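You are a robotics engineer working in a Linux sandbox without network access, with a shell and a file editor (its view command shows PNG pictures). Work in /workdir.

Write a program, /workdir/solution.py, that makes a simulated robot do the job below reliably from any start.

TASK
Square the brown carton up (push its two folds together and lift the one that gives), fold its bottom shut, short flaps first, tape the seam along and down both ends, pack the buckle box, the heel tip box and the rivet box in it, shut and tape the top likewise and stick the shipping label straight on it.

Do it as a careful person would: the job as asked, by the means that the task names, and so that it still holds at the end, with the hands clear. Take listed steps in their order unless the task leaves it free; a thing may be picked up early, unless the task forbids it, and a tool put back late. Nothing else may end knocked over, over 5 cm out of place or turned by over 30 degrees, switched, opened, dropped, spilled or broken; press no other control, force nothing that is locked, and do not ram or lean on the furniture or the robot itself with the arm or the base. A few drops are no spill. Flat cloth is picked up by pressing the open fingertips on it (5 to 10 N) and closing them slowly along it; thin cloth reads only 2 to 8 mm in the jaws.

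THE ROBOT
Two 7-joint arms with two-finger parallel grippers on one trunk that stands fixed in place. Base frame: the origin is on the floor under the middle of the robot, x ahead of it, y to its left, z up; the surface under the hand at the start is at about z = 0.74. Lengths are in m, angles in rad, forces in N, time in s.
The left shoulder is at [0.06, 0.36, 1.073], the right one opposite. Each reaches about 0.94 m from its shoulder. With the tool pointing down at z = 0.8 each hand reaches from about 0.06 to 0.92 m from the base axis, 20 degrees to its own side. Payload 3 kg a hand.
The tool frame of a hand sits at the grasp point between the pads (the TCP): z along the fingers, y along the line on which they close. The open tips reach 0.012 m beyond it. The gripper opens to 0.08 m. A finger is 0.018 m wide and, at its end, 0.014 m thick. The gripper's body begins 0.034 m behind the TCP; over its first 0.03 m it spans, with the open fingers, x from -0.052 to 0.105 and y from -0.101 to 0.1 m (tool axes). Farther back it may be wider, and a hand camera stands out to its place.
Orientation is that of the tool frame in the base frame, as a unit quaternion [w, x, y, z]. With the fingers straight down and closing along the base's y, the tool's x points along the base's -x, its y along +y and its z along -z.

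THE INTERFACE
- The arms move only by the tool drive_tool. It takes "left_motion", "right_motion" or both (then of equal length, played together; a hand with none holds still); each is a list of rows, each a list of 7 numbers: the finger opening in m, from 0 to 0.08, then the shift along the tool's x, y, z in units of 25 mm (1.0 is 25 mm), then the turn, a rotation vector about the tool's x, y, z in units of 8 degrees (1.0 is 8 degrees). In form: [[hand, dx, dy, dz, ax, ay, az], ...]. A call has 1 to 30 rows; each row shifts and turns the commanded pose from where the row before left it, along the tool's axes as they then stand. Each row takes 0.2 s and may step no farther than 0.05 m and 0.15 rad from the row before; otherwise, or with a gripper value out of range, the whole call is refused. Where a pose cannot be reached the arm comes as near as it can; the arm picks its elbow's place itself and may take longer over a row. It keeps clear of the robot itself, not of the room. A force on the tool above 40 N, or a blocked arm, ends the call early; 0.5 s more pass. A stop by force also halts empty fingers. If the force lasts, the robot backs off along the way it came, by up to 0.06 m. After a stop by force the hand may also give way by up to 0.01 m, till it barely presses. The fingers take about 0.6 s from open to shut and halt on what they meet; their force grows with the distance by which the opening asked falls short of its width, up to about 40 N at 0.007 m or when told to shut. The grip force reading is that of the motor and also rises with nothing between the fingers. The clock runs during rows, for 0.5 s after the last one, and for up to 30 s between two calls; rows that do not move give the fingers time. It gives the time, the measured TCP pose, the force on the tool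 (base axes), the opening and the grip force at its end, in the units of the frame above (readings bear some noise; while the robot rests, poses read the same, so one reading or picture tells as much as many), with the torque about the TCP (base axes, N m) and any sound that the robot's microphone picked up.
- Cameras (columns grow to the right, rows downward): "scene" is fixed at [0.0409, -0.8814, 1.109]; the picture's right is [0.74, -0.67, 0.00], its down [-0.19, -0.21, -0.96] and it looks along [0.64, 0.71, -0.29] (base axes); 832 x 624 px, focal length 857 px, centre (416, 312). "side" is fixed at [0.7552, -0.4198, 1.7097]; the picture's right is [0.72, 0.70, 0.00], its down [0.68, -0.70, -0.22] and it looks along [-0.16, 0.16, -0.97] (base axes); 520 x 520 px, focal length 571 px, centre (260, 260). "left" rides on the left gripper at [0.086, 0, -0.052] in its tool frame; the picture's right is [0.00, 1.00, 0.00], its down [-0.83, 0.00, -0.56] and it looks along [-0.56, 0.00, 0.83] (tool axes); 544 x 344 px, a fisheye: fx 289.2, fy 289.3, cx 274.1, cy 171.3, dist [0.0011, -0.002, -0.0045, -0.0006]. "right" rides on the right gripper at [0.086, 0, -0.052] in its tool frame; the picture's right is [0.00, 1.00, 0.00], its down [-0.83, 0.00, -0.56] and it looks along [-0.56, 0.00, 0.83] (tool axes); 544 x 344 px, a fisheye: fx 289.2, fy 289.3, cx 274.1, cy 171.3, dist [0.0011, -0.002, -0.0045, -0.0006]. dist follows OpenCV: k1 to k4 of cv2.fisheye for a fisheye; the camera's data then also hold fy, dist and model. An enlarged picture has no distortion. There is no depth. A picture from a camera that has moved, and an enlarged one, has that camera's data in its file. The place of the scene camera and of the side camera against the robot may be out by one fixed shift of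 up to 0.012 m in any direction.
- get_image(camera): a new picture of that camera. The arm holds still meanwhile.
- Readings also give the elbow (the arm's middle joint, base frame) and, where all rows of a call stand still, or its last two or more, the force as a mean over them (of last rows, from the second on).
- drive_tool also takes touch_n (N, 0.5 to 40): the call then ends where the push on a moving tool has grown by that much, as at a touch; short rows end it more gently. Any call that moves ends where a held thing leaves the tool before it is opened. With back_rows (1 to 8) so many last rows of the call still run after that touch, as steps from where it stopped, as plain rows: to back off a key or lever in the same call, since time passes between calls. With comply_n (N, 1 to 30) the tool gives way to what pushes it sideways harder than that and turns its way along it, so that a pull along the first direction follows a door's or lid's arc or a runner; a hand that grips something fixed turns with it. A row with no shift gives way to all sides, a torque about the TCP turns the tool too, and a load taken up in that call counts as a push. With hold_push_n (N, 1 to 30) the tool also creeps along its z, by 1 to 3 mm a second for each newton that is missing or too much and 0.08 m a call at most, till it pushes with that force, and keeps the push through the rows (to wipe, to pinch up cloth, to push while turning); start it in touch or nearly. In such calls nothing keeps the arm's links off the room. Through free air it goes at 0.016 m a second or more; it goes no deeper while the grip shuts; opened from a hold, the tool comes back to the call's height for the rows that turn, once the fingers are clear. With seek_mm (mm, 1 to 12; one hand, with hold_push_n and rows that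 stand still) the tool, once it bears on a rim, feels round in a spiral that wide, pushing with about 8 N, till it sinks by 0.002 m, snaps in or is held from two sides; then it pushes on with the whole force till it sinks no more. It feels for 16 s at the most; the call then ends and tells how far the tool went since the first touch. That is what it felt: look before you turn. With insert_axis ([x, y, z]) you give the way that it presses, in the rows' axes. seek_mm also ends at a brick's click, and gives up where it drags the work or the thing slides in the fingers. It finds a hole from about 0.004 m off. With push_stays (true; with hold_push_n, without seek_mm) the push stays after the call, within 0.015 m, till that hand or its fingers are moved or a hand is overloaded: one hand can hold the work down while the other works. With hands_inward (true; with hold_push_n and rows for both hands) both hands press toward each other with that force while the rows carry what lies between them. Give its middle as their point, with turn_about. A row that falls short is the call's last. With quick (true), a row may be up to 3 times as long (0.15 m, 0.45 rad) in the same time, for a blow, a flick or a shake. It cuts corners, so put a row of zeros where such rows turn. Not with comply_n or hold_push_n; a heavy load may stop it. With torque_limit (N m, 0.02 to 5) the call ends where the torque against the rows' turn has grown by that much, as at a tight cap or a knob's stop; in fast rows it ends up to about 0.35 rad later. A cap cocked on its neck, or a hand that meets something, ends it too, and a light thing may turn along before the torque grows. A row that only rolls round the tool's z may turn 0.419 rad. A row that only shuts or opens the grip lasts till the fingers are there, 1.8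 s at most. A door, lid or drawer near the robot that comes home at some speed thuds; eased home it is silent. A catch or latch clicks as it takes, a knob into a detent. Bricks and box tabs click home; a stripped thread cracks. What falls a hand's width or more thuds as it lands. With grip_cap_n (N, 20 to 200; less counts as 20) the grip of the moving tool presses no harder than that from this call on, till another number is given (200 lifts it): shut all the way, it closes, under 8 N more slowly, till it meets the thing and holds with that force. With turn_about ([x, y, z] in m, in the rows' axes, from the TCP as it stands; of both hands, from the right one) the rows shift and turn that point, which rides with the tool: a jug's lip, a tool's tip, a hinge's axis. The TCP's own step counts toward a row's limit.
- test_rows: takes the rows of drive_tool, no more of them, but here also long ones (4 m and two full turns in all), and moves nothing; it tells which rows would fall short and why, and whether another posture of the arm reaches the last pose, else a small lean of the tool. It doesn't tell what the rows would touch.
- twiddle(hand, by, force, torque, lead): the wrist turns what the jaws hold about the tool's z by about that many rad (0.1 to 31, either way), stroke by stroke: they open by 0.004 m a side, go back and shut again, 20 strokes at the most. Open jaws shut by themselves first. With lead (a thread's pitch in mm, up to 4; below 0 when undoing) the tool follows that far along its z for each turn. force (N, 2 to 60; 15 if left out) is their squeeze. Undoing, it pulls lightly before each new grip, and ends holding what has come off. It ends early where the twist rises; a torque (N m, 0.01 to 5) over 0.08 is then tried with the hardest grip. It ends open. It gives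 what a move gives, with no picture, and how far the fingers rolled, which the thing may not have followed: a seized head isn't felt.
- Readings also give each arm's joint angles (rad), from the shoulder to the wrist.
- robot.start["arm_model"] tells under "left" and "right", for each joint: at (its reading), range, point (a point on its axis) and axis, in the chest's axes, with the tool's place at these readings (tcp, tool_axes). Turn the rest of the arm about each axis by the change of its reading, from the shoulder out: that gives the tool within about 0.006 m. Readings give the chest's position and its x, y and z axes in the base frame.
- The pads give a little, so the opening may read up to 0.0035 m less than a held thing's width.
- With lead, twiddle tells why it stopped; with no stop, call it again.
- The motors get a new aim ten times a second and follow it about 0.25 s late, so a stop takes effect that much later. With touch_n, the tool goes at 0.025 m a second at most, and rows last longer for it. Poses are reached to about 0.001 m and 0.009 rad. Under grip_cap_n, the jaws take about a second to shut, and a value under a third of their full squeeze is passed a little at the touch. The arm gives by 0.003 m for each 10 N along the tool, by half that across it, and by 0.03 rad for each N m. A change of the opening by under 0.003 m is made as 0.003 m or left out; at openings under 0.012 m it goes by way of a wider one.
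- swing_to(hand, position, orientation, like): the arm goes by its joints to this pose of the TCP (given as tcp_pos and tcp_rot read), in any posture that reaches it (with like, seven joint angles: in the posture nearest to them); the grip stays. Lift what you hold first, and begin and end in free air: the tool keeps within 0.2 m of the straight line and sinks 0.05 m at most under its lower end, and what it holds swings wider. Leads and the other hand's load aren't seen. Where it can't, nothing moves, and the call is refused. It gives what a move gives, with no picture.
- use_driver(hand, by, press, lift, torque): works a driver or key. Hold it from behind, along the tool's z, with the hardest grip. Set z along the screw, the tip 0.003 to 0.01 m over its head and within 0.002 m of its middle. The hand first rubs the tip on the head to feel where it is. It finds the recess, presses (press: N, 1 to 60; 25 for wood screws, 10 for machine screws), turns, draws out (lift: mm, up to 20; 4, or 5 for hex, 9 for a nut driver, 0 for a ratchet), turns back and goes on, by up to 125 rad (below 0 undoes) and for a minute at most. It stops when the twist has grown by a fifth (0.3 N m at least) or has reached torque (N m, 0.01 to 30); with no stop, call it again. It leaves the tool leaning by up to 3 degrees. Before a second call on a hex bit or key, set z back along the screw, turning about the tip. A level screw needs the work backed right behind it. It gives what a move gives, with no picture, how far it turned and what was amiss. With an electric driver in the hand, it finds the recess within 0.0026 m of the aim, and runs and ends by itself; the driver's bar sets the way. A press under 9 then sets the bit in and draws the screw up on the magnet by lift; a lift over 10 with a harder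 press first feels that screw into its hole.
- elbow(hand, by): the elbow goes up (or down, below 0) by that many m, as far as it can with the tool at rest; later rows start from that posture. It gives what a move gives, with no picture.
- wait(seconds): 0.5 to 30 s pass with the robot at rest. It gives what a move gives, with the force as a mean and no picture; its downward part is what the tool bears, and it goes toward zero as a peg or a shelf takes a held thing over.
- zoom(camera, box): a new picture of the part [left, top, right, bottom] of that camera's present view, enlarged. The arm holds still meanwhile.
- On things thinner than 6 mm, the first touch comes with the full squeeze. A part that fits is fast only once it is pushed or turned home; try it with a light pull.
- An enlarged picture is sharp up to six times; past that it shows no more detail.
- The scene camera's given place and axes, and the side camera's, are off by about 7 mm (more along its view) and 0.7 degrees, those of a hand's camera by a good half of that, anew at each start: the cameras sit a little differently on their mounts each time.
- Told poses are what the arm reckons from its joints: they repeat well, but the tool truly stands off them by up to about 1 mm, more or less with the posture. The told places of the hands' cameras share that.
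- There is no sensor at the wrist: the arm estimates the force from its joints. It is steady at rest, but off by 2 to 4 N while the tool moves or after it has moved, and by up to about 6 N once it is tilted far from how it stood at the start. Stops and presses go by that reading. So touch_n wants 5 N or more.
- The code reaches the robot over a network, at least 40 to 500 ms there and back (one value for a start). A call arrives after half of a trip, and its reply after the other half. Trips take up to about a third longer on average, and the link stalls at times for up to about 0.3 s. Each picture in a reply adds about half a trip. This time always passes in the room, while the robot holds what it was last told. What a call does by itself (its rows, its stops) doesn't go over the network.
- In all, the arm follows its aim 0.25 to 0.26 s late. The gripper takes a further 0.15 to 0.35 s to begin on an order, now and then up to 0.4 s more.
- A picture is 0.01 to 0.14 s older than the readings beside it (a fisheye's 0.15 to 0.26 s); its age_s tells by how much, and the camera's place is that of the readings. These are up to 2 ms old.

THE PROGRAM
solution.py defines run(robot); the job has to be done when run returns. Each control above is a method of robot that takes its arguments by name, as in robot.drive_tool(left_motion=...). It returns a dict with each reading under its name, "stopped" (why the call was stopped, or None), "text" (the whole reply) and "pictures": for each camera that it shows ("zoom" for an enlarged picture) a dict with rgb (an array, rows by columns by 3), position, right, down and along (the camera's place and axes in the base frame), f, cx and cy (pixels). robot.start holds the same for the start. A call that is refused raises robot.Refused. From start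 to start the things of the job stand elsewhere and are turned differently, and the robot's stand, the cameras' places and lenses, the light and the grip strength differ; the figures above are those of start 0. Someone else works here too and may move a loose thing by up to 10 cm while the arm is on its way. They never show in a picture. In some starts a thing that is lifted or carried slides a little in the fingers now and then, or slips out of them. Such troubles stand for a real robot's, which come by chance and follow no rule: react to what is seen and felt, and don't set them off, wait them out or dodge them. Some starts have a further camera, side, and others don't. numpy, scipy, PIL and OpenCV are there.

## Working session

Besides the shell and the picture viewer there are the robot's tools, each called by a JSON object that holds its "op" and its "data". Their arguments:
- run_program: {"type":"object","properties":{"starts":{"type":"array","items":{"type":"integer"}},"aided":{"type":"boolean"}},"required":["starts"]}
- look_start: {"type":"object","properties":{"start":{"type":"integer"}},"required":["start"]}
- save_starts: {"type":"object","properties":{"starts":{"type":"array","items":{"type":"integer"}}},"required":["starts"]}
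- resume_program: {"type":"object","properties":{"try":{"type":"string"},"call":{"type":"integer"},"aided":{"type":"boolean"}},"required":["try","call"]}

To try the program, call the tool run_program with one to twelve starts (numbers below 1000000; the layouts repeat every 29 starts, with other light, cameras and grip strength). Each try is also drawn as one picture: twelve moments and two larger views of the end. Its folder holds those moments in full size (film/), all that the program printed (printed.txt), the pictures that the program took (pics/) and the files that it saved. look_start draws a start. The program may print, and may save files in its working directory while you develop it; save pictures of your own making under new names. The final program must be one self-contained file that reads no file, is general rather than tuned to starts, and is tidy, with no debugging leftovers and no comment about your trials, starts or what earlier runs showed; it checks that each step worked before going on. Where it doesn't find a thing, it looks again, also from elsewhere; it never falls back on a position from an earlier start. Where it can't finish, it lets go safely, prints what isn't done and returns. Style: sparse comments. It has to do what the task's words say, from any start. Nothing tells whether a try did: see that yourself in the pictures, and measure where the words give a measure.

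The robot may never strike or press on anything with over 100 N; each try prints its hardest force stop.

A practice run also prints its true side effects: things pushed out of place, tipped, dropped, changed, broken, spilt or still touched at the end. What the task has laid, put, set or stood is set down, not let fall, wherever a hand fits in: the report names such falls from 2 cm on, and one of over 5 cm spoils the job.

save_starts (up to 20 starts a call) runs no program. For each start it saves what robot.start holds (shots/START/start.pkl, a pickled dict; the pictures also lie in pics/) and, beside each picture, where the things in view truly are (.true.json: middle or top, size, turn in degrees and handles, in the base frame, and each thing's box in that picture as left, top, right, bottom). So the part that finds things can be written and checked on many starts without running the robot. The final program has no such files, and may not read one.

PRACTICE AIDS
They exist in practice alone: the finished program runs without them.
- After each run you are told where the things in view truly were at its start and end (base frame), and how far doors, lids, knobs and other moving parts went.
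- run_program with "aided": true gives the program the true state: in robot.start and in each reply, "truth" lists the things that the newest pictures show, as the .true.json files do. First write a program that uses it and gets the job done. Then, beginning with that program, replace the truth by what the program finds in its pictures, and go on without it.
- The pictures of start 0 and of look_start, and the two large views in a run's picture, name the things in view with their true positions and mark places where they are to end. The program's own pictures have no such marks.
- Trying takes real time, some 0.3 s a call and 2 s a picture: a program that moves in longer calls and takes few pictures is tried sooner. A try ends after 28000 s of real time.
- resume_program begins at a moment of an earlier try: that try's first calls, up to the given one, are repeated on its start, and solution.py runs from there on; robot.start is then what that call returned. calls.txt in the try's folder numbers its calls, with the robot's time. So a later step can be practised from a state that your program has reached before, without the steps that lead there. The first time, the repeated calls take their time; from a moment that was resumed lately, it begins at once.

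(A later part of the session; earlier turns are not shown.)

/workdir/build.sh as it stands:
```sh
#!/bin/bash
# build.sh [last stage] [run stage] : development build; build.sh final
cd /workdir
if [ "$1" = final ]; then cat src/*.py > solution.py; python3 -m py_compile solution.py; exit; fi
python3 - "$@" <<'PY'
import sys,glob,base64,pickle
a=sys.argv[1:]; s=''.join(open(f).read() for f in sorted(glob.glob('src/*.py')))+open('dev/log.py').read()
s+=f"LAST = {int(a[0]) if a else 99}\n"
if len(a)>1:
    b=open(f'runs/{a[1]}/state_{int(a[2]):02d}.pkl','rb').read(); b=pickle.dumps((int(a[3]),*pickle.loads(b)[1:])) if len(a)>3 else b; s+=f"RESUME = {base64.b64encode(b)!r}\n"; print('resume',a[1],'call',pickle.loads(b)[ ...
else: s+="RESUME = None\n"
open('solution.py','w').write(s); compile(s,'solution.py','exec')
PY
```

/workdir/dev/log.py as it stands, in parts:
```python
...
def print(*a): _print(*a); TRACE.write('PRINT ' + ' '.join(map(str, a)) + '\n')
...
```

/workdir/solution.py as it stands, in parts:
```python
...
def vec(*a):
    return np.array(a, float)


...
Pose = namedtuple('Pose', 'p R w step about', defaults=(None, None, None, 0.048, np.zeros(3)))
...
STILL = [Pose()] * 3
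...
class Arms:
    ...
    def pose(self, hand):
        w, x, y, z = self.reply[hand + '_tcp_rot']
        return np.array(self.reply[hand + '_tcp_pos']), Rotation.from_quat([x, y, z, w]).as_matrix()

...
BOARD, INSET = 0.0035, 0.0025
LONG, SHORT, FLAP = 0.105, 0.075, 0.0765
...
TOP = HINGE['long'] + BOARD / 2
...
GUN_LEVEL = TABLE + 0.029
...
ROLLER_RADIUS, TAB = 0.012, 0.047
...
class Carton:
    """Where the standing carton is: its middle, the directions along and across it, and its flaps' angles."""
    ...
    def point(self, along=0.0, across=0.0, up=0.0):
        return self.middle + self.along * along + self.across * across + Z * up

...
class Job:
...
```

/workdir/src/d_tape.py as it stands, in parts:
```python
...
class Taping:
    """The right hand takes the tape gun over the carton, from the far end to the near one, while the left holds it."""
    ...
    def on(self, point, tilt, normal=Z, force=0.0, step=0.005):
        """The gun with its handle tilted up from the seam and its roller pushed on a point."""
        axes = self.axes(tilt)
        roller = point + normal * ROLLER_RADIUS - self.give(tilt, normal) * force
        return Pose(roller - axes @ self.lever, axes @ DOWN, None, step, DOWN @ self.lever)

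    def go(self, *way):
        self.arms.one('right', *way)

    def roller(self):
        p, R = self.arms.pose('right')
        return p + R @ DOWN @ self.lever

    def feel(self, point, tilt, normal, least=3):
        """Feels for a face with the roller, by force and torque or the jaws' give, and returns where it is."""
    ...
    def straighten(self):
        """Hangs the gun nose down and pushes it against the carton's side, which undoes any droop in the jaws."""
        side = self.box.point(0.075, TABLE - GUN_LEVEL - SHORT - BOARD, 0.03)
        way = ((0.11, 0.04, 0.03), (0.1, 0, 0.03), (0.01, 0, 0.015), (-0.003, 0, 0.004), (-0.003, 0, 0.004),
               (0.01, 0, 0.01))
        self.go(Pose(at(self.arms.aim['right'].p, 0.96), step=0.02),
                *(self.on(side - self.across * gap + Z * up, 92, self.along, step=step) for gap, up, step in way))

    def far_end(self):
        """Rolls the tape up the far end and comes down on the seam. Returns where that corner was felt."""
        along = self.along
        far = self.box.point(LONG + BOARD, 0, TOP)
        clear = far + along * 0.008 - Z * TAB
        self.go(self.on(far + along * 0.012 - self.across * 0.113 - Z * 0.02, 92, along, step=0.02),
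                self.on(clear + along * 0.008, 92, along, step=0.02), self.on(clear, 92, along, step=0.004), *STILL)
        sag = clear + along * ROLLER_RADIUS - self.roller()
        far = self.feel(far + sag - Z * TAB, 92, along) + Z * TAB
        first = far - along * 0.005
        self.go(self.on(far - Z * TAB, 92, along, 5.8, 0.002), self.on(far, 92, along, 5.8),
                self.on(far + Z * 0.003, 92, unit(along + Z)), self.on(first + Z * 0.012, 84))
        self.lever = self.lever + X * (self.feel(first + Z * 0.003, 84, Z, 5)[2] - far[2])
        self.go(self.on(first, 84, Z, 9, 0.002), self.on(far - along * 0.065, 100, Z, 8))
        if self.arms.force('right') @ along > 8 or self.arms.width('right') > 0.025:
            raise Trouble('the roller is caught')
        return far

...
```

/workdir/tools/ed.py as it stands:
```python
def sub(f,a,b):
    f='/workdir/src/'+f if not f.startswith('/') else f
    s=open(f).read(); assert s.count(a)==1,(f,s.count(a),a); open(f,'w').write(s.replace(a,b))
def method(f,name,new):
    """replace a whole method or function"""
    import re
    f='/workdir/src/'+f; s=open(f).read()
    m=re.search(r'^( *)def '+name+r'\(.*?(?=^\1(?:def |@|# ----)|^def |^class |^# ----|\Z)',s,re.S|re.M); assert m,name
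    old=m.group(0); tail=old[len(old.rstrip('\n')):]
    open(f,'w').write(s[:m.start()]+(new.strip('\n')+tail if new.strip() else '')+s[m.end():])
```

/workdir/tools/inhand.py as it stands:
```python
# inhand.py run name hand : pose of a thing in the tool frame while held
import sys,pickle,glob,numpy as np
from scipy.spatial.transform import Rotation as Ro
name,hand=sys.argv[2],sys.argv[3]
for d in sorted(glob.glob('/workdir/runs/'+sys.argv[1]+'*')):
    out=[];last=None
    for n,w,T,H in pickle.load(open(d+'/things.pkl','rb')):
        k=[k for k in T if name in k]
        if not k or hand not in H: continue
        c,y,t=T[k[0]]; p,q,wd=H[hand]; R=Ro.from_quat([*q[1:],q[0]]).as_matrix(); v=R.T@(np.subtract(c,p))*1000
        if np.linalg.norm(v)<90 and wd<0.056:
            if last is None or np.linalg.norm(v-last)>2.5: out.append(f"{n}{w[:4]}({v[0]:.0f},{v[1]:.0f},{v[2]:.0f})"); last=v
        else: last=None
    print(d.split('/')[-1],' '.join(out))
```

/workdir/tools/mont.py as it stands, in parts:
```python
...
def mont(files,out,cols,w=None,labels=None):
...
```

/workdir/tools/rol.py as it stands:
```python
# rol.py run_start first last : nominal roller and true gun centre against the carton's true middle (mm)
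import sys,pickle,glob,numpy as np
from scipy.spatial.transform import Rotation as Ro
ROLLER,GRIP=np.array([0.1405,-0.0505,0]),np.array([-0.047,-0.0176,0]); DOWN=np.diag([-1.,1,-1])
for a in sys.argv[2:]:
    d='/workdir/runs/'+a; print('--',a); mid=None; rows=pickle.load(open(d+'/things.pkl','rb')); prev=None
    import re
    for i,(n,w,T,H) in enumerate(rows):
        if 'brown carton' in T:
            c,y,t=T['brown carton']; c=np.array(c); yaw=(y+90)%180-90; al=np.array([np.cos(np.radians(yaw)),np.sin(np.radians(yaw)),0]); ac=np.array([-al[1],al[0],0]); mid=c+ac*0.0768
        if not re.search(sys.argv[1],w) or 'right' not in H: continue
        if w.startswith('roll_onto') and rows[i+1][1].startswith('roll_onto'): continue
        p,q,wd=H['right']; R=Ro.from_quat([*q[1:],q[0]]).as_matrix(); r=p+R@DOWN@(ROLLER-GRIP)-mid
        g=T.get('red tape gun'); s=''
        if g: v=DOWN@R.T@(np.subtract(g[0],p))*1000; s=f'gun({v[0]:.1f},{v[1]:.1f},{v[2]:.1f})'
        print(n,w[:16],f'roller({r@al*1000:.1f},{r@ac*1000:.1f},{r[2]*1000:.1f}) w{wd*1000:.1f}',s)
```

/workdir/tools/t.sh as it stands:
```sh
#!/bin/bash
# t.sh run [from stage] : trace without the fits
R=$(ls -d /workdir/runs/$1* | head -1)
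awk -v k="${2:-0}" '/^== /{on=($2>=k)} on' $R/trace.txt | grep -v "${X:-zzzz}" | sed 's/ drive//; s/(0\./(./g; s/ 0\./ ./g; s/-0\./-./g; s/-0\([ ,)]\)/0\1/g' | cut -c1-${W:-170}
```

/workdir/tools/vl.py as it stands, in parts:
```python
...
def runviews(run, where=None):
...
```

```bash
cd /workdir; ls runs/071_start10; cat runs/071_start10/printed.txt | head
```

```text
calls.txt
film
film.png
joints.txt
log.pkl
pics
printed.txt
solution.py
state_00.pkl
state_01.pkl
state_02.pkl
state_03.pkl
state_04.pkl
state_05.pkl
state_06.pkl
state_07.pkl
state_08.pkl
state_09.pkl
state_10.pkl
things.pkl
trace.txt
Trying again: the roller is caught
Trying again: the roller is caught
```

```bash
cd /workdir && for s in 1 11 12 14 24; do python3 tools/rol.py 'far_end|feel' 071_start$s | awk '/^--/{print} /far_end:800/{a=$3} /far_end:803/{print $1, a, prev, $3, $4} {prev=$3}'; done
```

```text
-- 071_start1
154 roller(103.5,5.6,73.8) roller(111.1,6.2,55.6) roller(59.4,7.2,44.8) w28.9
200 roller(103.6,1.7,74.1) roller(104.3,1.6,60.4) roller(46.6,1.8,60.6) w22.0
400 roller(105.4,-1.8,73.6) roller(107.7,-1.9,59.7) roller(63.4,-0.3,59.0) w27.6
473 roller(105.1,-1.2,73.9) roller(111.7,0.5,54.2) roller(63.9,1.4,57.2) w27.6
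530 roller(102.9,-0.1,73.2) roller(105.1,0.9,60.0) roller(45.9,0.5,60.5) w22.0
-- 071_start11
133 roller(105.5,1.9,74.0) roller(106.0,2.3,59.5) roller(47.1,5.0,59.2) w22.0
340 roller(105.7,3.0,73.5) roller(111.3,2.2,54.5) roller(56.5,2.1,47.2) w29.5
387 roller(103.0,-0.2,73.7) roller(102.8,0.4,59.1) roller(44.7,1.8,59.5) w22.0
-- 071_start12
135 roller(103.8,5.9,73.4) roller(103.8,5.3,59.4) roller(46.3,7.2,58.8) w22.0
-- 071_start14
126 roller(106.0,3.9,73.9) roller(106.8,4.8,61.9) roller(47.9,6.6,62.2) w21.9
325 roller(105.4,0.5,74.3) roller(106.7,0.1,60.9) roller(47.9,-0.6,61.5) w21.9
-- 071_start24
145 roller(100.5,6.1,73.1) roller(100.1,5.0,62.1) roller(43.8,7.0,61.5) w22.0
365 roller(105.0,1.0,73.0) roller(110.5,0.2,54.3) roller(55.1,-0.1,47.7) w29.7
```

```bash
cd /workdir && X='fit ' W=175 tools/t.sh 071_start12 4 | awk '$1>=150 && $1<=182 || /PRINT|is_taped/' | cut -c1-175; python3 tools/inhand.py 071_start12 'tape gun' right | tail -12
```

```text
150 309s run:839 L(.583 -.134 .927) F(-4 1 20) w0.0 R(.401 -.366 1.058) F(0 2 -4) w22.7 T0.23 G22 C(.599 -.259 .864) y12 t90 w90 B:90,90,90,90 T:,0,,-0
151 311s run:841 L(.560 -.015 1.025) F(1 -1 0) w0.0 R(.403 -.366 1.058) F(1 1 -6) w22.7 T0.19 G22 C(.599 -.258 .864) y12 t90 w90 B:90,90,90,90 T:,,,1
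152 314s run:842 R(.526 -.443 1.127) F(-1 2 -4) w22.7 T0.13 G22 C(.599 -.258 .864) y12 t90 w90 B:90,90,90,90 T:,,,1
153 318s put_gun:982 R(.549 -.635 .790) F(-1 -1 -4) w22.0 T0.04 G22 C(.599 -.258 .864) y12 t90 w90 B:90,90,90,90 T:,,,1
154 320s put_gun:983 R(.549 -.634 .772) F(-1 -2 -2) w22.0 T-.01 G22 C(.599 -.258 .864) y12 t90 w90 B:90,90,90,90 T:,,,1 STOP row 5 (right hand): the force on the tool changed 
155 322s put_gun:984 R(.549 -.635 .772) F(0 0 0) w60.1 T-.03 G0 C(.599 -.258 .864) y12 t90 w90 B:90,90,90,90 T:,,,1
156 323s rise:885 R(.549 -.636 .979) F(1 -2 -1) w60.1 C(.599 -.258 .864) y12 t90 w90 B:90,90,90,90 T:,,,1
157 324s rise:885 L(.559 -.015 1.044) F(1 0 -1) w0.0 R(.549 -.636 1.044) F(0 -2 -1) w60.1 C(.599 -.258 .864) y12 t90 w90 B:90,90,90,90 T:,,,1
158 327s find_carton:1300 L(.534 -.045 1.117) F(0 -1 0) w80.1 R(.535 -.310 1.118) F(0 0 -1) w80.1 C(.599 -.258 .864) y12 t90 w90 B:90,90,90,90 T:0,,1,1
161 330s is_taped:1413 L(.383 -.109 1.127) F(2 -1 0) w80.1 R(.770 -.267 1.135) F(0 -1 -1) w80.1 C(.599 -.258 .864) y12 t90 w90 B:90,90,90,90 T:0,0,,
   is_taped -> False
164 333s hold_shut:1397 L(.526 -.195 1.027) F(0 1 0) w80.1 R(.469 -.512 1.082) F(1 -1 0) w80.1 C(.599 -.258 .864) y12 t90 w90 B:90,90,90,90 T:0,,1,1
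165 337s hold_shut:1398 L(.526 -.196 .926) F(-1 1 9) w34.1 C(.599 -.259 .864) y12 t90 w90 B:90,90,90,90 T:0,,2,-0
166 338s bear:226 L(.526 -.196 .926) F(0 1 12) w34.1 C(.599 -.259 .864) y12 t90 w90 B:90,90,90,90 T:0,,2,-0
167 340s find:948 L(.526 -.196 .926) F(0 0 12) w34.1 R(.525 -.611 1.002) F(0 0 0) w80.1 C(.599 -.259 .864) y12 t90 w90 B:90,90,90,90 T:0,,2,-0
169 342s pick:960 L(.526 -.196 .926) F(0 0 13) w34.1 R(.549 -.635 .900) F(1 0 0) w80.1 C(.599 -.259 .864) y12 t90 w90 B:90,90,90,90 T:0,,2,
171 343s pick:965 L(.526 -.196 .926) F(-2 -1 13) w34.1 R(.550 -.635 .801) F(1 0 0) w60.1 C(.599 -.259 .864) y12 t90 w90 B:90,90,90,90 T:0,,2,
172 345s pick:966 L(.526 -.196 .926) F(-2 -2 12) w34.1 R(.549 -.635 .770) F(0 -1 0) w60.1 C(.599 -.259 .864) y12 t90 w90 B:90,90,90,90 T:0,,2,
173 347s pick:966 L(.526 -.196 .926) F(-2 -1 12) w34.1 R(.549 -.635 .771) F(1 -1 0) w22.0 C(.599 -.259 .864) y12 t90 w90 B:90,90,90,90 T:0,,2,
174 347s pick:966 L(.526 -.196 .926) F(-2 -1 12) w34.1 R(.549 -.635 .771) F(0 -1 0) w22.0 C(.599 -.259 .864) y12 t90 w90 B:90,90,90,90 T:0,,2,
175 349s pick:969 L(.526 -.196 .926) F(-1 -1 12) w34.1 R(.549 -.635 .799) F(1 0 -5) w22.0 C(.599 -.259 .864) y12 t90 w90 B:90,90,90,90 T:0,,2,
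176 349s bear:226 L(.526 -.196 .926) F(-2 0 16) w34.1 C(.599 -.259 .864) y12 t90 w90 B:90,90,90,90 T:0,,2,
177 356s straighten:787 L(.526 -.197 .926) F(-2 -2 16) w34.1 R(.752 -.358 1.081) F(0 2 -4) w22.0 T0.04 G22 C(.599 -.259 .864) y12 t90 w90 B:90,90,90,90 T:0,,2,
178 359s straighten:787 L(.526 -.195 .926) F(-2 2 17) w34.1 R(.733 -.270 1.093) F(3 0 18) w22.0 T0.45 G22 C(.599 -.258 .864) y12 t90 w90 B:90,90,90,90 T:0,,1,
179 362s far_end:795 L(.524 -.194 .925) F(-10 9 17) w33.9 R(.751 -.152 1.065) F(12 -8 18) w30.4 T-.05 G22 C(.597 -.249 .863) y15 t90 w90 B:90,90,90,90 T:0,,-9,
180 365s feel:772 R(.742 -.124 1.043) F(1 1 -1) w0.0 T0.05 G17 C(.597 -.252 .864) y15 t90 w90 B:90,90,90,90 T:0,,-1,1 STOP row 10 (right hand): the held thing left the tool; t
PRINT Trying again: a held thing slipped out
181 366s let_go:1017 L(.525 -.198 .926) F(-1 0 0) w54.1 R(.742 -.124 1.043) F(1 1 -1) w20.0 C(.592 -.247 .864) y13 t90 w90 B:90,90,90,90 T:0,,-1,1
182 368s let_go:1019 L(.525 -.197 .955) F(0 0 -1) w54.3 R(.748 -.153 1.042) F(-2 3 0) w20.0 C(.592 -.247 .864) y13 t90 w90 B:90,90,90,90 T:0,,-1,1
188 378s is_taped:1413 L(.374 -.103 1.127) F(1 -1 -1) w80.1 R(.769 -.254 1.137) F(0 0 -1) w79.9 C(.592 -.247 .864) y13 t90 w90 B:90,90,90,90 T:0,0,,
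   is_taped -> False
PRINT Trying again: the tape gun was not found
210 404s is_taped:1413 L(.376 -.090 1.127) F(0 -2 0) w79.6 R(.764 -.236 1.136) F(1 0 0) w79.9 C(.594 -.232 .864) y14 t90 w90 B:90,90,90,90 T:0,,,
   is_taped -> False
PRINT FAILED 4 tape_shut: Trouble('the tape would not stick') at tape_shut:1433
071_start12 112pick(-42,17,-0) 114pick(-41,17,6) 116stra(-40,17,13) 117stra(-43,18,-2) 149cut:(-44,15,0) 153put_(-44,17,6) 154put_(-45,17,3) 173pick(-44,16,1) 175pick(-44,16,8) 177stra(-42,17,17) 178stra(-38,17,1) 179far_(-37,7,-8)
```

```bash
cd /workdir && X='fit ' W=150 tools/t.sh 071_start24 8 | awk '$1>=364 || ($1>=326 && $1<=332) || /PRINT|is_taped/' | cut -c1-150; python3 tools/inhand.py 071_start24 'tape gun' right | tail -8; grep -l "slipped\|left the tool" runs/*/trace.txt | while read f; do echo $f; grep "left the tool\|slipped" $f | cut -c1-110; done
```

```text
== 8 tape_shut after call 316
326 709s pick:965 L(.524 -.213 .852) F(1 2 12) w32.5 R(.608 -.684 .800) F(-2 2 2) w59.8 C(.595 -.278 .790) y-170 t90 w90 B:,90,90,90 T:90,90,90,90
327 711s pick:966 L(.524 -.213 .852) F(2 1 12) w32.5 R(.608 -.684 .770) F(-1 1 2) w59.8 C(.595 -.278 .790) y-170 t90 w90 B:,90,90,90 T:90,90,90,90
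328 713s pick:966 L(.524 -.213 .852) F(2 0 11) w32.5 R(.608 -.683 .771) F(-2 2 5) w22.0 C(.595 -.278 .790) y-170 t90 w90 B:,90,90,90 T:90,90,90,90
329 714s pick:966 L(.524 -.213 .852) F(2 1 11) w32.5 R(.607 -.683 .771) F(-2 1 4) w22.0 C(.595 -.278 .790) y-170 t90 w90 B:,90,90,90 T:90,90,90,90
330 717s pick:969 L(.524 -.213 .855) F(0 2 7) w33.3 R(.607 -.683 .800) F(-1 0 1) w0.0 C(.595 -.278 .790) y-170 t90 w90 B:,90,90,90 T:90,90,87,87 STOP 
331 719s pick:971 L(.524 -.213 .855) F(1 2 7) w33.3 R(.607 -.683 .800) F(-1 0 1) w80.1 C(.595 -.278 .790) y-170 t90 w90 B:,90,90,90 T:90,90,87,87
332 720s rise:885 L(.524 -.213 .855) F(1 2 6) w33.3 R(.607 -.683 .900) F(-1 0 0) w80.1 C(.595 -.278 .790) y-170 t90 w90 B:,90,90,90 T:90,90,87,87
364 782s feel:776 L(.524 -.213 .852) F(-1 4 14) w33.3 R(.699 -.181 1.034) F(4 2 8) w22.0 T-.29 G24 C(.595 -.278 .790) y-170 t90 w90 B:,90,90,90 T:90,9
365 784s far_end:803 L(.524 -.213 .852) F(-2 5 14) w33.3 R(.694 -.182 1.019) F(5 2 -1) w29.7 T-.69 G24 C(.595 -.278 .790) y-170 t90 w90 B:,90,90,90 T:
PRINT Trying again: the roller is caught
366 786s let_go:1015 L(.524 -.213 .852) F(-1 4 14) w33.3 R(.692 -.181 1.119) F(0 1 -4) w22.0 T0.32 G24 C(.595 -.278 .790) y-170 t90 w90 B:,90,90,90 T:
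367 788s let_go:1017 L(.524 -.214 .852) F(2 1 4) w53.2 C(.593 -.275 .790) y-171 t90 w90 B:,90,90,90 T:90,90,90,90
368 790s let_go:1019 L(.524 -.212 .874) F(2 1 0) w53.6 C(.593 -.275 .790) y-171 t90 w90 B:,90,90,90 T:90,90,90,90
369 791s rise:885 L(.523 -.214 1.047) F(1 0 1) w53.6 C(.593 -.275 .790) y-171 t90 w90 B:,90,90, T:90,90,90,90
370 794s let_go:1022 L(.470 .129 1.077) F(1 0 1) w53.6 C(.593 -.275 .790) y-171 t90 w90 B:90,,, T:90,90,90,90
371 798s put_gun:982 R(.599 -.682 .939) F(0 2 1) w0.0 T0.03 G19 C(.593 -.275 .790) y-171 t90 w90 B:,,, T:90,90,,90 STOP row 20 (right hand): the held 
PRINT FAILED 8 tape_shut: Slipped('a held thing slipped out') at tape_shut:1432 attempt:1007 let_go:1023 put_gun:982 one:208 move:176 play:193
== end after call 371
071_start24 121pick(-43,18,0) 125stra(-42,18,14) 126stra(-45,18,-2) 163cut:(-47,15,-1) 167put_(-47,18,8) 168put_(-48,18,4) 328pick(-43,18,2) 330pick(-43,17,31) 337pick(-42,18,1) 342stra(-41,17,15) 343stra(-45,17,1) 365far_(-37,31,1) 366let_(-50,17,0)
runs/049_start7/trace.txt
18 21s take_gun:794 drive R(0.478 -0.513 0.800) F(-1 0 -1) w0.0 T-0.09 C(0.536 -0.047 0.742) y-70 t0 w2 B:0,-0
FAILED 1 square_up: Trouble('stopped in row 4 (right hand): the held thing left the tool; the commanded pose i
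runs/057_start24/trace.txt
210 454s tape_seam:1238 drive L(0.483 -0.177 0.928) F(-1 0 7) w33.3 R(0.610 -0.535 1.040) F(0 2 2) w0.0 T0.07 
PRINT Trying again: a held thing slipped out
runs/058_start24/trace.txt
135 298s straighten_gun:1248 drive L(0.512 -0.179 0.929) F(1 3 6) w33.6 R(0.599 -0.629 0.975) F(-1 0 0) w0.0 T
PRINT Trying again: a held thing slipped out
runs/060_start2/trace.txt
216 448s put_in:1382 drive R(0.560 -0.075 0.970) F(1 2 -1) w42.1 C(0.600 -0.335 0.790) y-91 t90 w90 B:90,,90,9
PRINT Trying again: a held thing slipped out
runs/069_start21/trace.txt
127 271s straighten_gun:1297 drive L(0.521 -0.266 0.929) F(-2 1 6) w33.9 R(0.720 -0.475 1.129) F(3 -0 5) w0.0 
PRINT Trying again: a held thing slipped out
runs/070_start21/trace.txt
135 277s straighten_gun:1297 drive L(0.522 -0.267 0.929) F(-1 -0 6) w33.9 R(0.710 -0.480 1.152) F(2 -0 5) w0.0
PRINT FAILED 4 tape_shut: Slipped('a held thing slipped out') at tape_shut:1640 straighten_gun:1297 one:206 mo
runs/071_start12/trace.txt
180 365s feel:772 drive R(0.742 -0.124 1.043) F(1 1 -1) w0.0 T0.05 G17 C(0.597 -0.252 0.864) y15 t90 w90 B:90,
PRINT Trying again: a held thing slipped out
runs/071_start24/trace.txt
330 717s pick:969 drive L(0.524 -0.213 0.855) F(0 2 7) w33.3 R(0.607 -0.683 0.800) F(-1 0 1) w0.0 C(0.595 -0.2
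371 798s put_gun:982 drive R(0.599 -0.682 0.939) F(-0 2 1) w0.0 T0.03 G19 C(0.593 -0.275 0.790) y-171 t90 w90 
PRINT FAILED 8 tape_shut: Slipped('a held thing slipped out') at tape_shut:1432 attempt:1007 let_go:1023 put_g
```

```bash
cd /workdir && ls runs/071_start12/film runs/071_start24/film | head -40; ls runs/071_start12/pics | tail -30 | tr '\n' ' '; cat tools/vl.py; cat tools/mont.py | head -30
```

```text
runs/071_start12/film:
00_0s.png
01_22s.png
02_51s.png
03_71s.png
04_98s.png
05_121s.png
06_154s.png
07_187s.png
08_235s.png
09_282s.png
10_356s.png
11_404s.png

runs/071_start24/film:
00_0s.png
01_40s.png
02_67s.png
03_107s.png
04_135s.png
05_200s.png
06_248s.png
07_344s.png
08_430s.png
09_596s.png
10_705s.png
11_798s.png
196_right.json 196_right.png 202_right.json 202_right.png 204_right.json 204_right.png 220_left.json 220_left.png 221_right.json 221_right.png 225_left.json 225_left.png 226_right.json 226_right.png 231_right.json 231_right.png 233_right.json 233_right.png 235_right.json 235_right.png 237_right.json 237_right.png 244_left.json 244_left.png 245_right.json 245_right.png 248_left.json 248_left.png 249_right.json 249_right.png # exec this: final-style sources + helpers for offline vision tests
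import glob,json,pickle,sys,os,time
from PIL import Image
for f in sorted(glob.glob('/workdir/src/[a-c]_*.py')): exec(open(f).read())
np.set_printoptions(precision=4, suppress=True, linewidth=200)
sys.path.insert(0,'/workdir/tools')
from mont import mont
def loadpic(f):
    f=f.replace('.png','').replace('.json',''); c=json.load(open(f+'.json'))
    c['rgb']=np.array(Image.open(f+'.png').convert('RGB')); return c
def truth(s):
    T={}
    for f in glob.glob(f'/workdir/shots/{s}/pics/*.true.json'):
        for t in json.load(open(f))['things']: T[t['name']]=t
    return T
def loadlog(d):
    L=pickle.load(open(d+'/log.pkl','rb'))
    for e in L: e['cam']['rgb']=np.array(Image.open(d+'/'+e['file']).convert('RGB'))
    return L
def draw(v,items,tint=None):
    im=v.rgb.copy() if tint is None else np.repeat(tint(v)[...,None]*255,3,2)
    im[~v.seen]*=0.5; im=im.clip(0,255).astype(np.uint8).copy()
    for solids,col in items:
        e,s,n=v.outline(solids,3)
        for u in s:
            if 0<u[0]<FRAME[0] and 0<u[1]<FRAME[1]: im[int(u[1]),int(u[0])]=col
    return im
def flat_truth(T):
    c=T['brown carton']; return vec(*(np.array(c['centre'])+heading(c['yaw'])*0.075)[:2],c['yaw'])
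def runviews(run, where=None):
    d=sorted(glob.glob('/workdir/runs/'+run+'*'))[0]
    L=pickle.load(open(d+'/log.pkl','rb')); P=[f for f in sorted(glob.glob(d+'/pics/*.png')) if '/000_' not in f]
    out=[]; P=P[len(P)-len(L):]
    for e,f in zip(L,P):
        if where and not e['where'].startswith(where): continue
        eye=Eye(); eye.mount=e['mount']; eye.cast=e['cast']
        out.append((e,View(loadpic(f),eye,e['w'])))
    return out
import sys
from PIL import Image, ImageDraw
def mont(files,out,cols,w=None,labels=None):
    ims=[Image.open(f).convert('RGB') if isinstance(f,str) else Image.fromarray(f) for f in files]
    if w: ims=[i.resize((w,int(i.height*w/i.width)),Image.LANCZOS) for i in ims]
    W=max(i.width for i in ims);H=max(i.height for i in ims)
    rows=(len(ims)+cols-1)//cols
    M=Image.new('RGB',(W*cols,H*rows))
    d=ImageDraw.Draw(M)
    for k,i in enumerate(ims):
        M.paste(i,((k%cols)*W,(k//cols)*H))
        t=labels[k] if labels else (files[k][-28:] if isinstance(files[k],str) else str(k))
        d.rectangle([(k%cols)*W,(k//cols)*H,(k%cols)*W+6*len(t)+4,(k//cols)*H+12],fill='black')
        d.text(((k%cols)*W+2,(k//cols)*H),t,fill='yellow')
    M.save(out)
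if __name__=='__main__':
    mont(sys.argv[4:],sys.argv[1],int(sys.argv[2]),int(sys.argv[3]))
```

```bash
cd /workdir && cat > /tmp/a.py <<'E'
exec(open('/workdir/tools/vl.py').read())
V=[(e,v) for e,v in runviews('071_start12') if e['n'] in (162,163,188,189,190,193,195,197,199)]
print([(e['n'],e['where']) for e,v in V])
ims=[v.rgb.clip(0,255).astype(np.uint8) for e,v in V][:6]
mont(ims+['runs/071_start12/film/11_404s.png','runs/071_start24/film/11_798s.png'],'v/a.png',2,640)
E
python3 /tmp/a.py
```

```text
[(162, 'is_taped:1413'), (163, 'is_taped:1413'), (189, 'is_taped:1413'), (190, 'is_taped:1413'), (195, 'find:948'), (197, 'find:948'), (199, 'find:948')]
```

View /workdir/v/a.png

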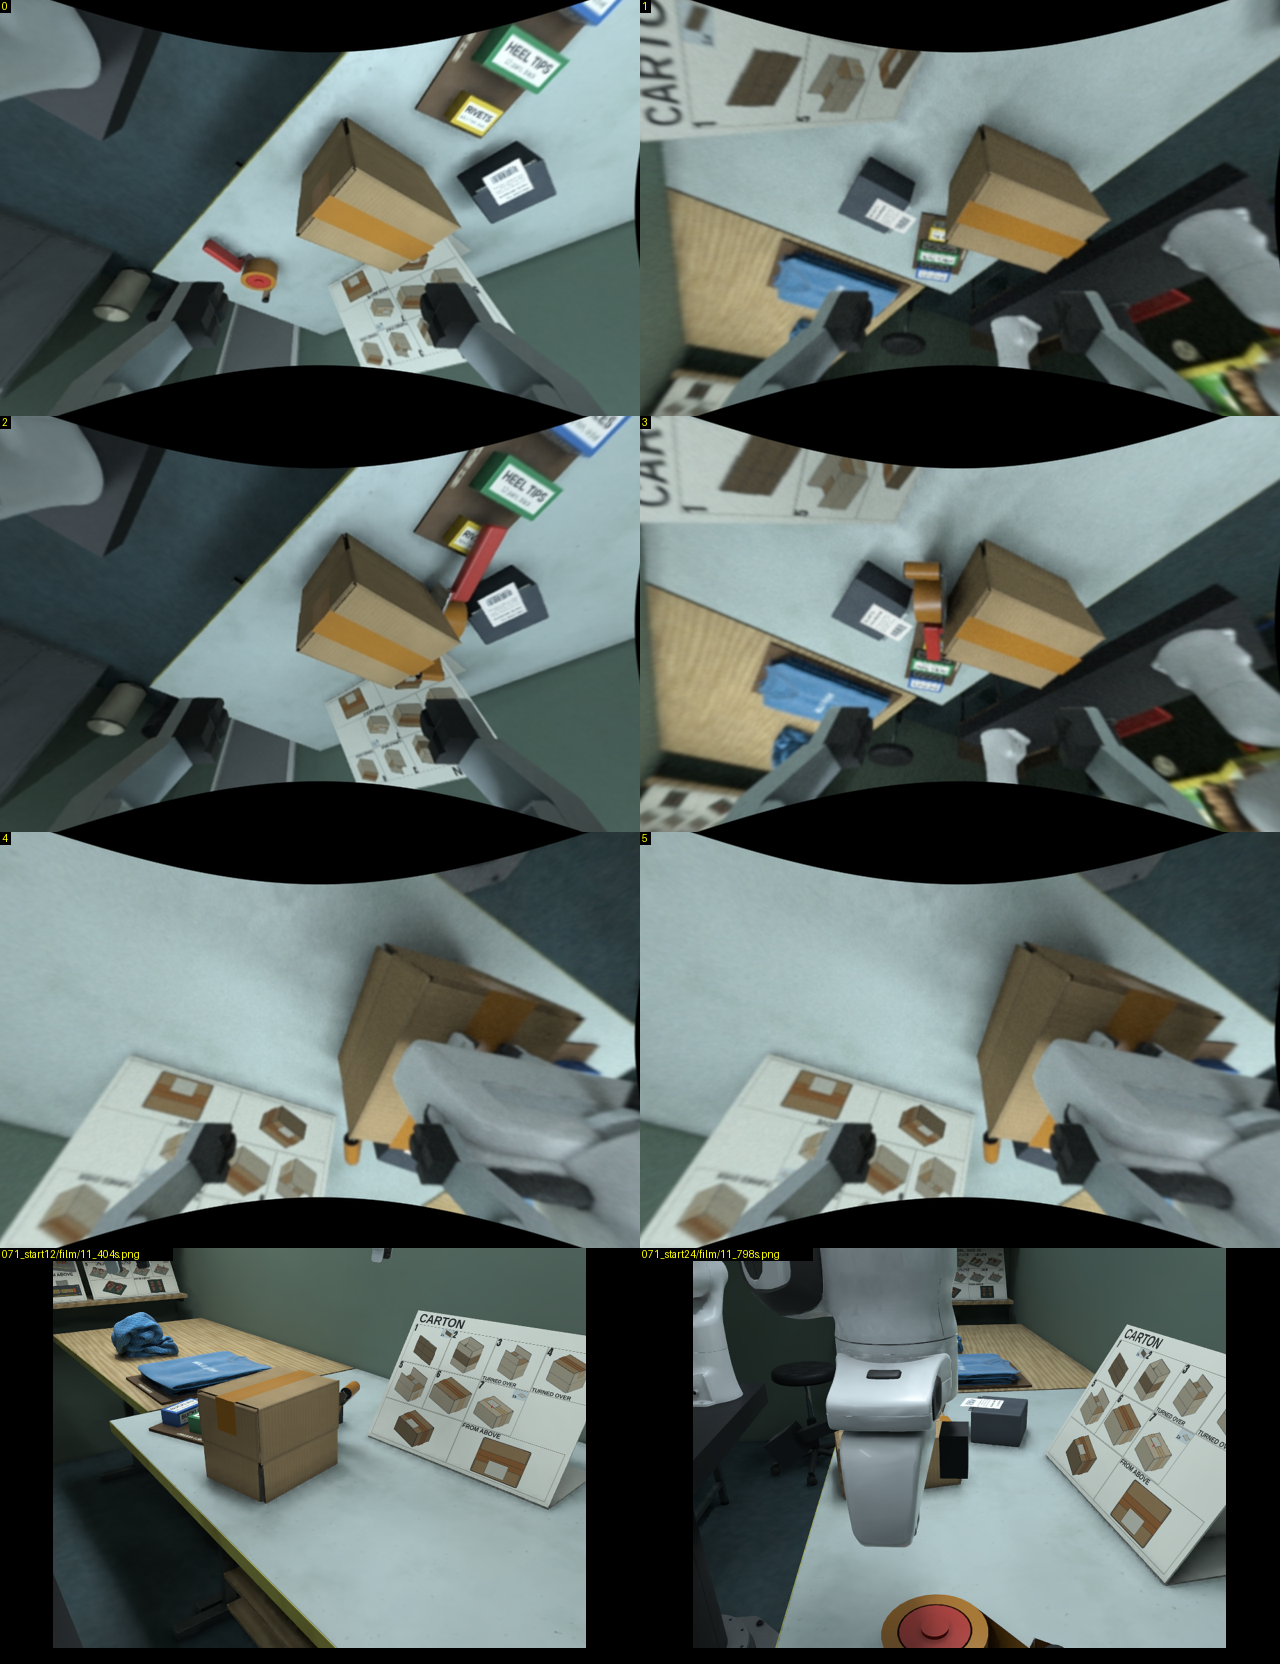

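```bash
cd /workdir && X='fit ' W=200 tools/t.sh 071_start12 4 | awk '$1>=116 && $1<=136' | sed 's/L(.*) w3[0-9.]* R/R/; s/ C(.*T:[^ ]*//' | cut -c1-150; python3 tools/rol.py 'far_end|feel|straigh' 071_start12 | head -16
```

```text
116 232s straighten:787 R(.748 -.355 1.078) F(1 2 -3) w22.0 T-.12 G22
117 235s straighten:787 R(.730 -.268 1.079) F(-2 2 -4) w22.0 T0.13 G22
118 239s far_end:795 R(.748 -.144 1.051) F(0 0 -4) w22.0 T0.12 G22
119 240s feel:772 R(.746 -.143 1.053) F(0 3 -5) w22.0 T0.08 G22
120 242s feel:776 R(.742 -.144 1.053) F(1 3 -5) w22.0 T-.03 G22
121 243s feel:776 R(.741 -.144 1.053) F(1 2 -5) w22.0 T0.03 G22
122 244s feel:776 R(.739 -.145 1.052) F(1 2 -3) w22.0 T-.02 G22
123 246s feel:776 R(.738 -.145 1.053) F(3 2 -5) w22.0 T-.13 G22
124 247s feel:776 R(.737 -.145 1.053) F(4 2 -5) w22.0 T-.32 G22
125 249s feel:776 R(.735 -.146 1.053) F(4 1 -3) w22.0 T-.48 G22
126 254s far_end:800 R(.697 -.153 1.127) F(-1 0 -4) w22.0 T0.02 G22
127 256s feel:772 R(.697 -.153 1.124) F(1 0 -4) w22.0 T0.04 G22
128 257s feel:776 R(.697 -.153 1.120) F(-1 1 -5) w22.0 T0.09 G22
129 258s feel:776 R(.697 -.153 1.119) F(-2 1 -4) w22.0 T0.18 G22
130 260s feel:776 R(.697 -.153 1.117) F(-1 0 -6) w22.0 T0.12 G22
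131 261s feel:776 R(.697 -.153 1.115) F(-1 1 -6) w22.0 T0.15 G22
132 263s feel:776 R(.698 -.153 1.114) F(-1 1 -5) w22.0 T0.08 G22
133 264s feel:776 R(.697 -.154 1.113) F(0 1 -1) w22.0 T0.10 G22 SOUND heard: rip
134 265s feel:776 R(.697 -.154 1.113) F(0 2 2) w22.0 T0.11 G22
135 267s far_end:803 R(.693 -.154 1.101) F(2 2 7) w22.0 T0.38 G22 SOUND heard: rip
136 269s run:831 L(.484 .006 .997) F(0 1 0) w34.3
-- 071_start12
116 straighten:787 roller(84.9,-204.2,28.5) w22.0 gun(39.6,17.1,-13.1)
117 straighten:787 roller(85.9,-112.6,28.5) w22.0 gun(42.8,17.6,1.6)
118 far_end:795 roller(129.2,3.6,0.9) w22.0 gun(43.5,17.1,1.6)
119 feel:772 roller(127.9,5.0,3.2) w22.0 gun(42.8,17.5,1.8)
120 feel:776 roller(123.7,4.9,2.6) w22.0 gun(43.2,17.6,1.9)
121 feel:776 roller(122.6,5.1,2.7) w22.0 gun(42.3,16.8,1.7)
122 feel:776 roller(120.7,4.6,2.2) w22.0 gun(42.8,17.4,2.2)
123 feel:776 roller(120.9,4.8,2.3) w22.0 gun(43.3,17.6,2.0)
124 feel:776 roller(120.9,4.7,2.6) w22.0 gun(42.9,17.4,2.0)
125 feel:776 roller(120.4,4.8,2.1) w22.0 gun(42.7,17.6,1.5)
126 far_end:800 roller(103.8,5.9,73.4) w22.0 gun(44.2,17.7,1.4)
127 feel:772 roller(103.3,5.6,70.3) w22.0 gun(44.0,16.9,2.0)
128 feel:776 roller(103.6,5.3,66.3) w22.0 gun(44.0,17.5,1.9)
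129 feel:776 roller(103.5,5.8,64.8) w22.0 gun(43.6,17.9,1.3)
130 feel:776 roller(103.2,5.6,63.1) w22.0 gun(43.8,17.2,1.0)
```

```bash
cd /workdir && for s in 1 10 11 12 14 24; do echo "-- $s"; grep -h "far_end:800\|far_end:803\|is_taped ->" runs/071_start$s/trace.txt | awk '/is_taped/{print "   " $0; next} {g=""; for(i=1;i<=NF;i++) if($i ~ /^G[0-9]/) g=$i; k=index($0,"SOUND"); printf "%s %s %s %s | ", $1, $3, g, (k? substr($0,k+13):"-")}'; done; cat dev/e70.py | head -30
```

```text
-- 1
141 far_end:800 G45 rip | 154 far_end:803 G44 rip | 191 far_end:800 G44 rip, rip | 200 far_end:803 G44 rip |       is_taped -> True
391 far_end:800 G44 rip, rip, rip | 400 far_end:803 G44 - |       is_taped -> False
460 far_end:800 G44 rip, rip | 473 far_end:803 G44 - |       is_taped -> False
522 far_end:800 G44 rip, rip | 530 far_end:803 G44 rip |       is_taped -> True
-- 10
143 far_end:800 G37 rip | 152 far_end:803 G37 rip |       is_taped -> True
347 far_end:800 G37 rip | 359 far_end:803 G38 rip |       is_taped -> False
396 far_end:800 G38 rip, rip | 408 far_end:803 G38 - | 443 far_end:800 G37 rip, rip | 451 far_end:803 G37 rip |       is_taped -> True
-- 11
124 far_end:800 G27 rip, rip | 133 far_end:803 G27 rip |       is_taped -> True
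327 far_end:800 G27 rip, rip | 340 far_end:803 G27 rip |       is_taped -> False
378 far_end:800 G27 rip | 387 far_end:803 G27 rip |       is_taped -> True
-- 12
126 far_end:800 G22 - | 135 far_end:803 G22 rip |       is_taped -> False
      is_taped -> False
      is_taped -> False
-- 14
119 far_end:800 G42 rip | 126 far_end:803 G42 rip |       is_taped -> True
317 far_end:800 G42 rip | 325 far_end:803 G42 rip |       is_taped -> True
-- 24
137 far_end:800 G24 rip | 145 far_end:803 G24 rip |       is_taped -> True
352 far_end:800 G24 rip, rip | 365 far_end:803 G24 rip | 
_play = Arms.play
def play(self, rows, options):
    n = len(next(iter(rows.values()))) - 1
    for a in range(0, n, 3):
        s = _play(self, {h: p[a:a + 4] for h, p in rows.items()}, options)
        if s: return s
def tape_shut(self):
    arms = self.arms
    arms.aim = {h: Pose(*arms.pose(h), w) for h, w in (('left', 0.033), ('right', 0.0))}
    self.has_gun = True; self.robot.n = 126
    box = Carton(vec(*self.place, 90, 90, 90, 90, 90), self.level)
    Arms.play = play
    self.straighten_gun(box)
Job.tape_shut = tape_shut
```

```bash
cd /workdir && python3 - <<'E'
exec(open('tools/ed.py').read())
sub('d_tape.py','TABLE - GUN_LEVEL - SHORT - BOARD, 0.03)','TABLE - GUN_LEVEL - SHORT - BOARD, 0.005)')
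sub('d_tape.py','first = far - along * 0.005','first = far - along * 0.011')
E
cat > dev/e72.py <<'E'

def tape_shut(self):
    arms = self.arms
    arms.aim = {h: Pose(*arms.pose(h), w) for h, w in (('left', 0.034), ('right', 0.0))}
    self.has_gun = True; self.robot.n = 115
    box = Carton(vec(*self.place, 90, 90, 90, 90, 90), self.level)
    T = Taping(arms, box); along = T.along
    T.straighten()
    far = box.point(LONG + BOARD, 0, TOP)
    clear = far + along * 0.008 - Z * TAB
    T.go(T.on(far + along * 0.012 - T.across * 0.113 - Z * 0.02, 92, along, step=0.02),
            T.on(clear + along * 0.008, 92, along, step=0.02), T.on(clear, 92, along, step=0.004), *STILL)
    sag = clear + along * ROLLER_RADIUS - T.roller()
    far = T.feel(far + sag - Z * TAB, 92, along) + Z * TAB
    for f in (4.5, 5.8, 7, 8.5, 10, 12, 14, 17):
        T.go(T.on(far - Z * TAB, 92, along, f, 0.002), *STILL)
    for k in range(1, 5):
        T.go(T.on(far - Z * TAB * (1 - k / 4), 92, along, 9, 0.004), *STILL)
Job.tape_shut = tape_shut
E
./build.sh 4 071_start12 4 && cat dev/e72.py >> solution.py; sed -n 113,117p runs/071_start12/calls.txt
```

```text
resume 071_start12 call 100
113 223.6 s drive_tool
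114 224.9 s drive_tool
115 225.7 s drive_tool
116 232.2 s drive_tool
117 235.4 s drive_tool
```

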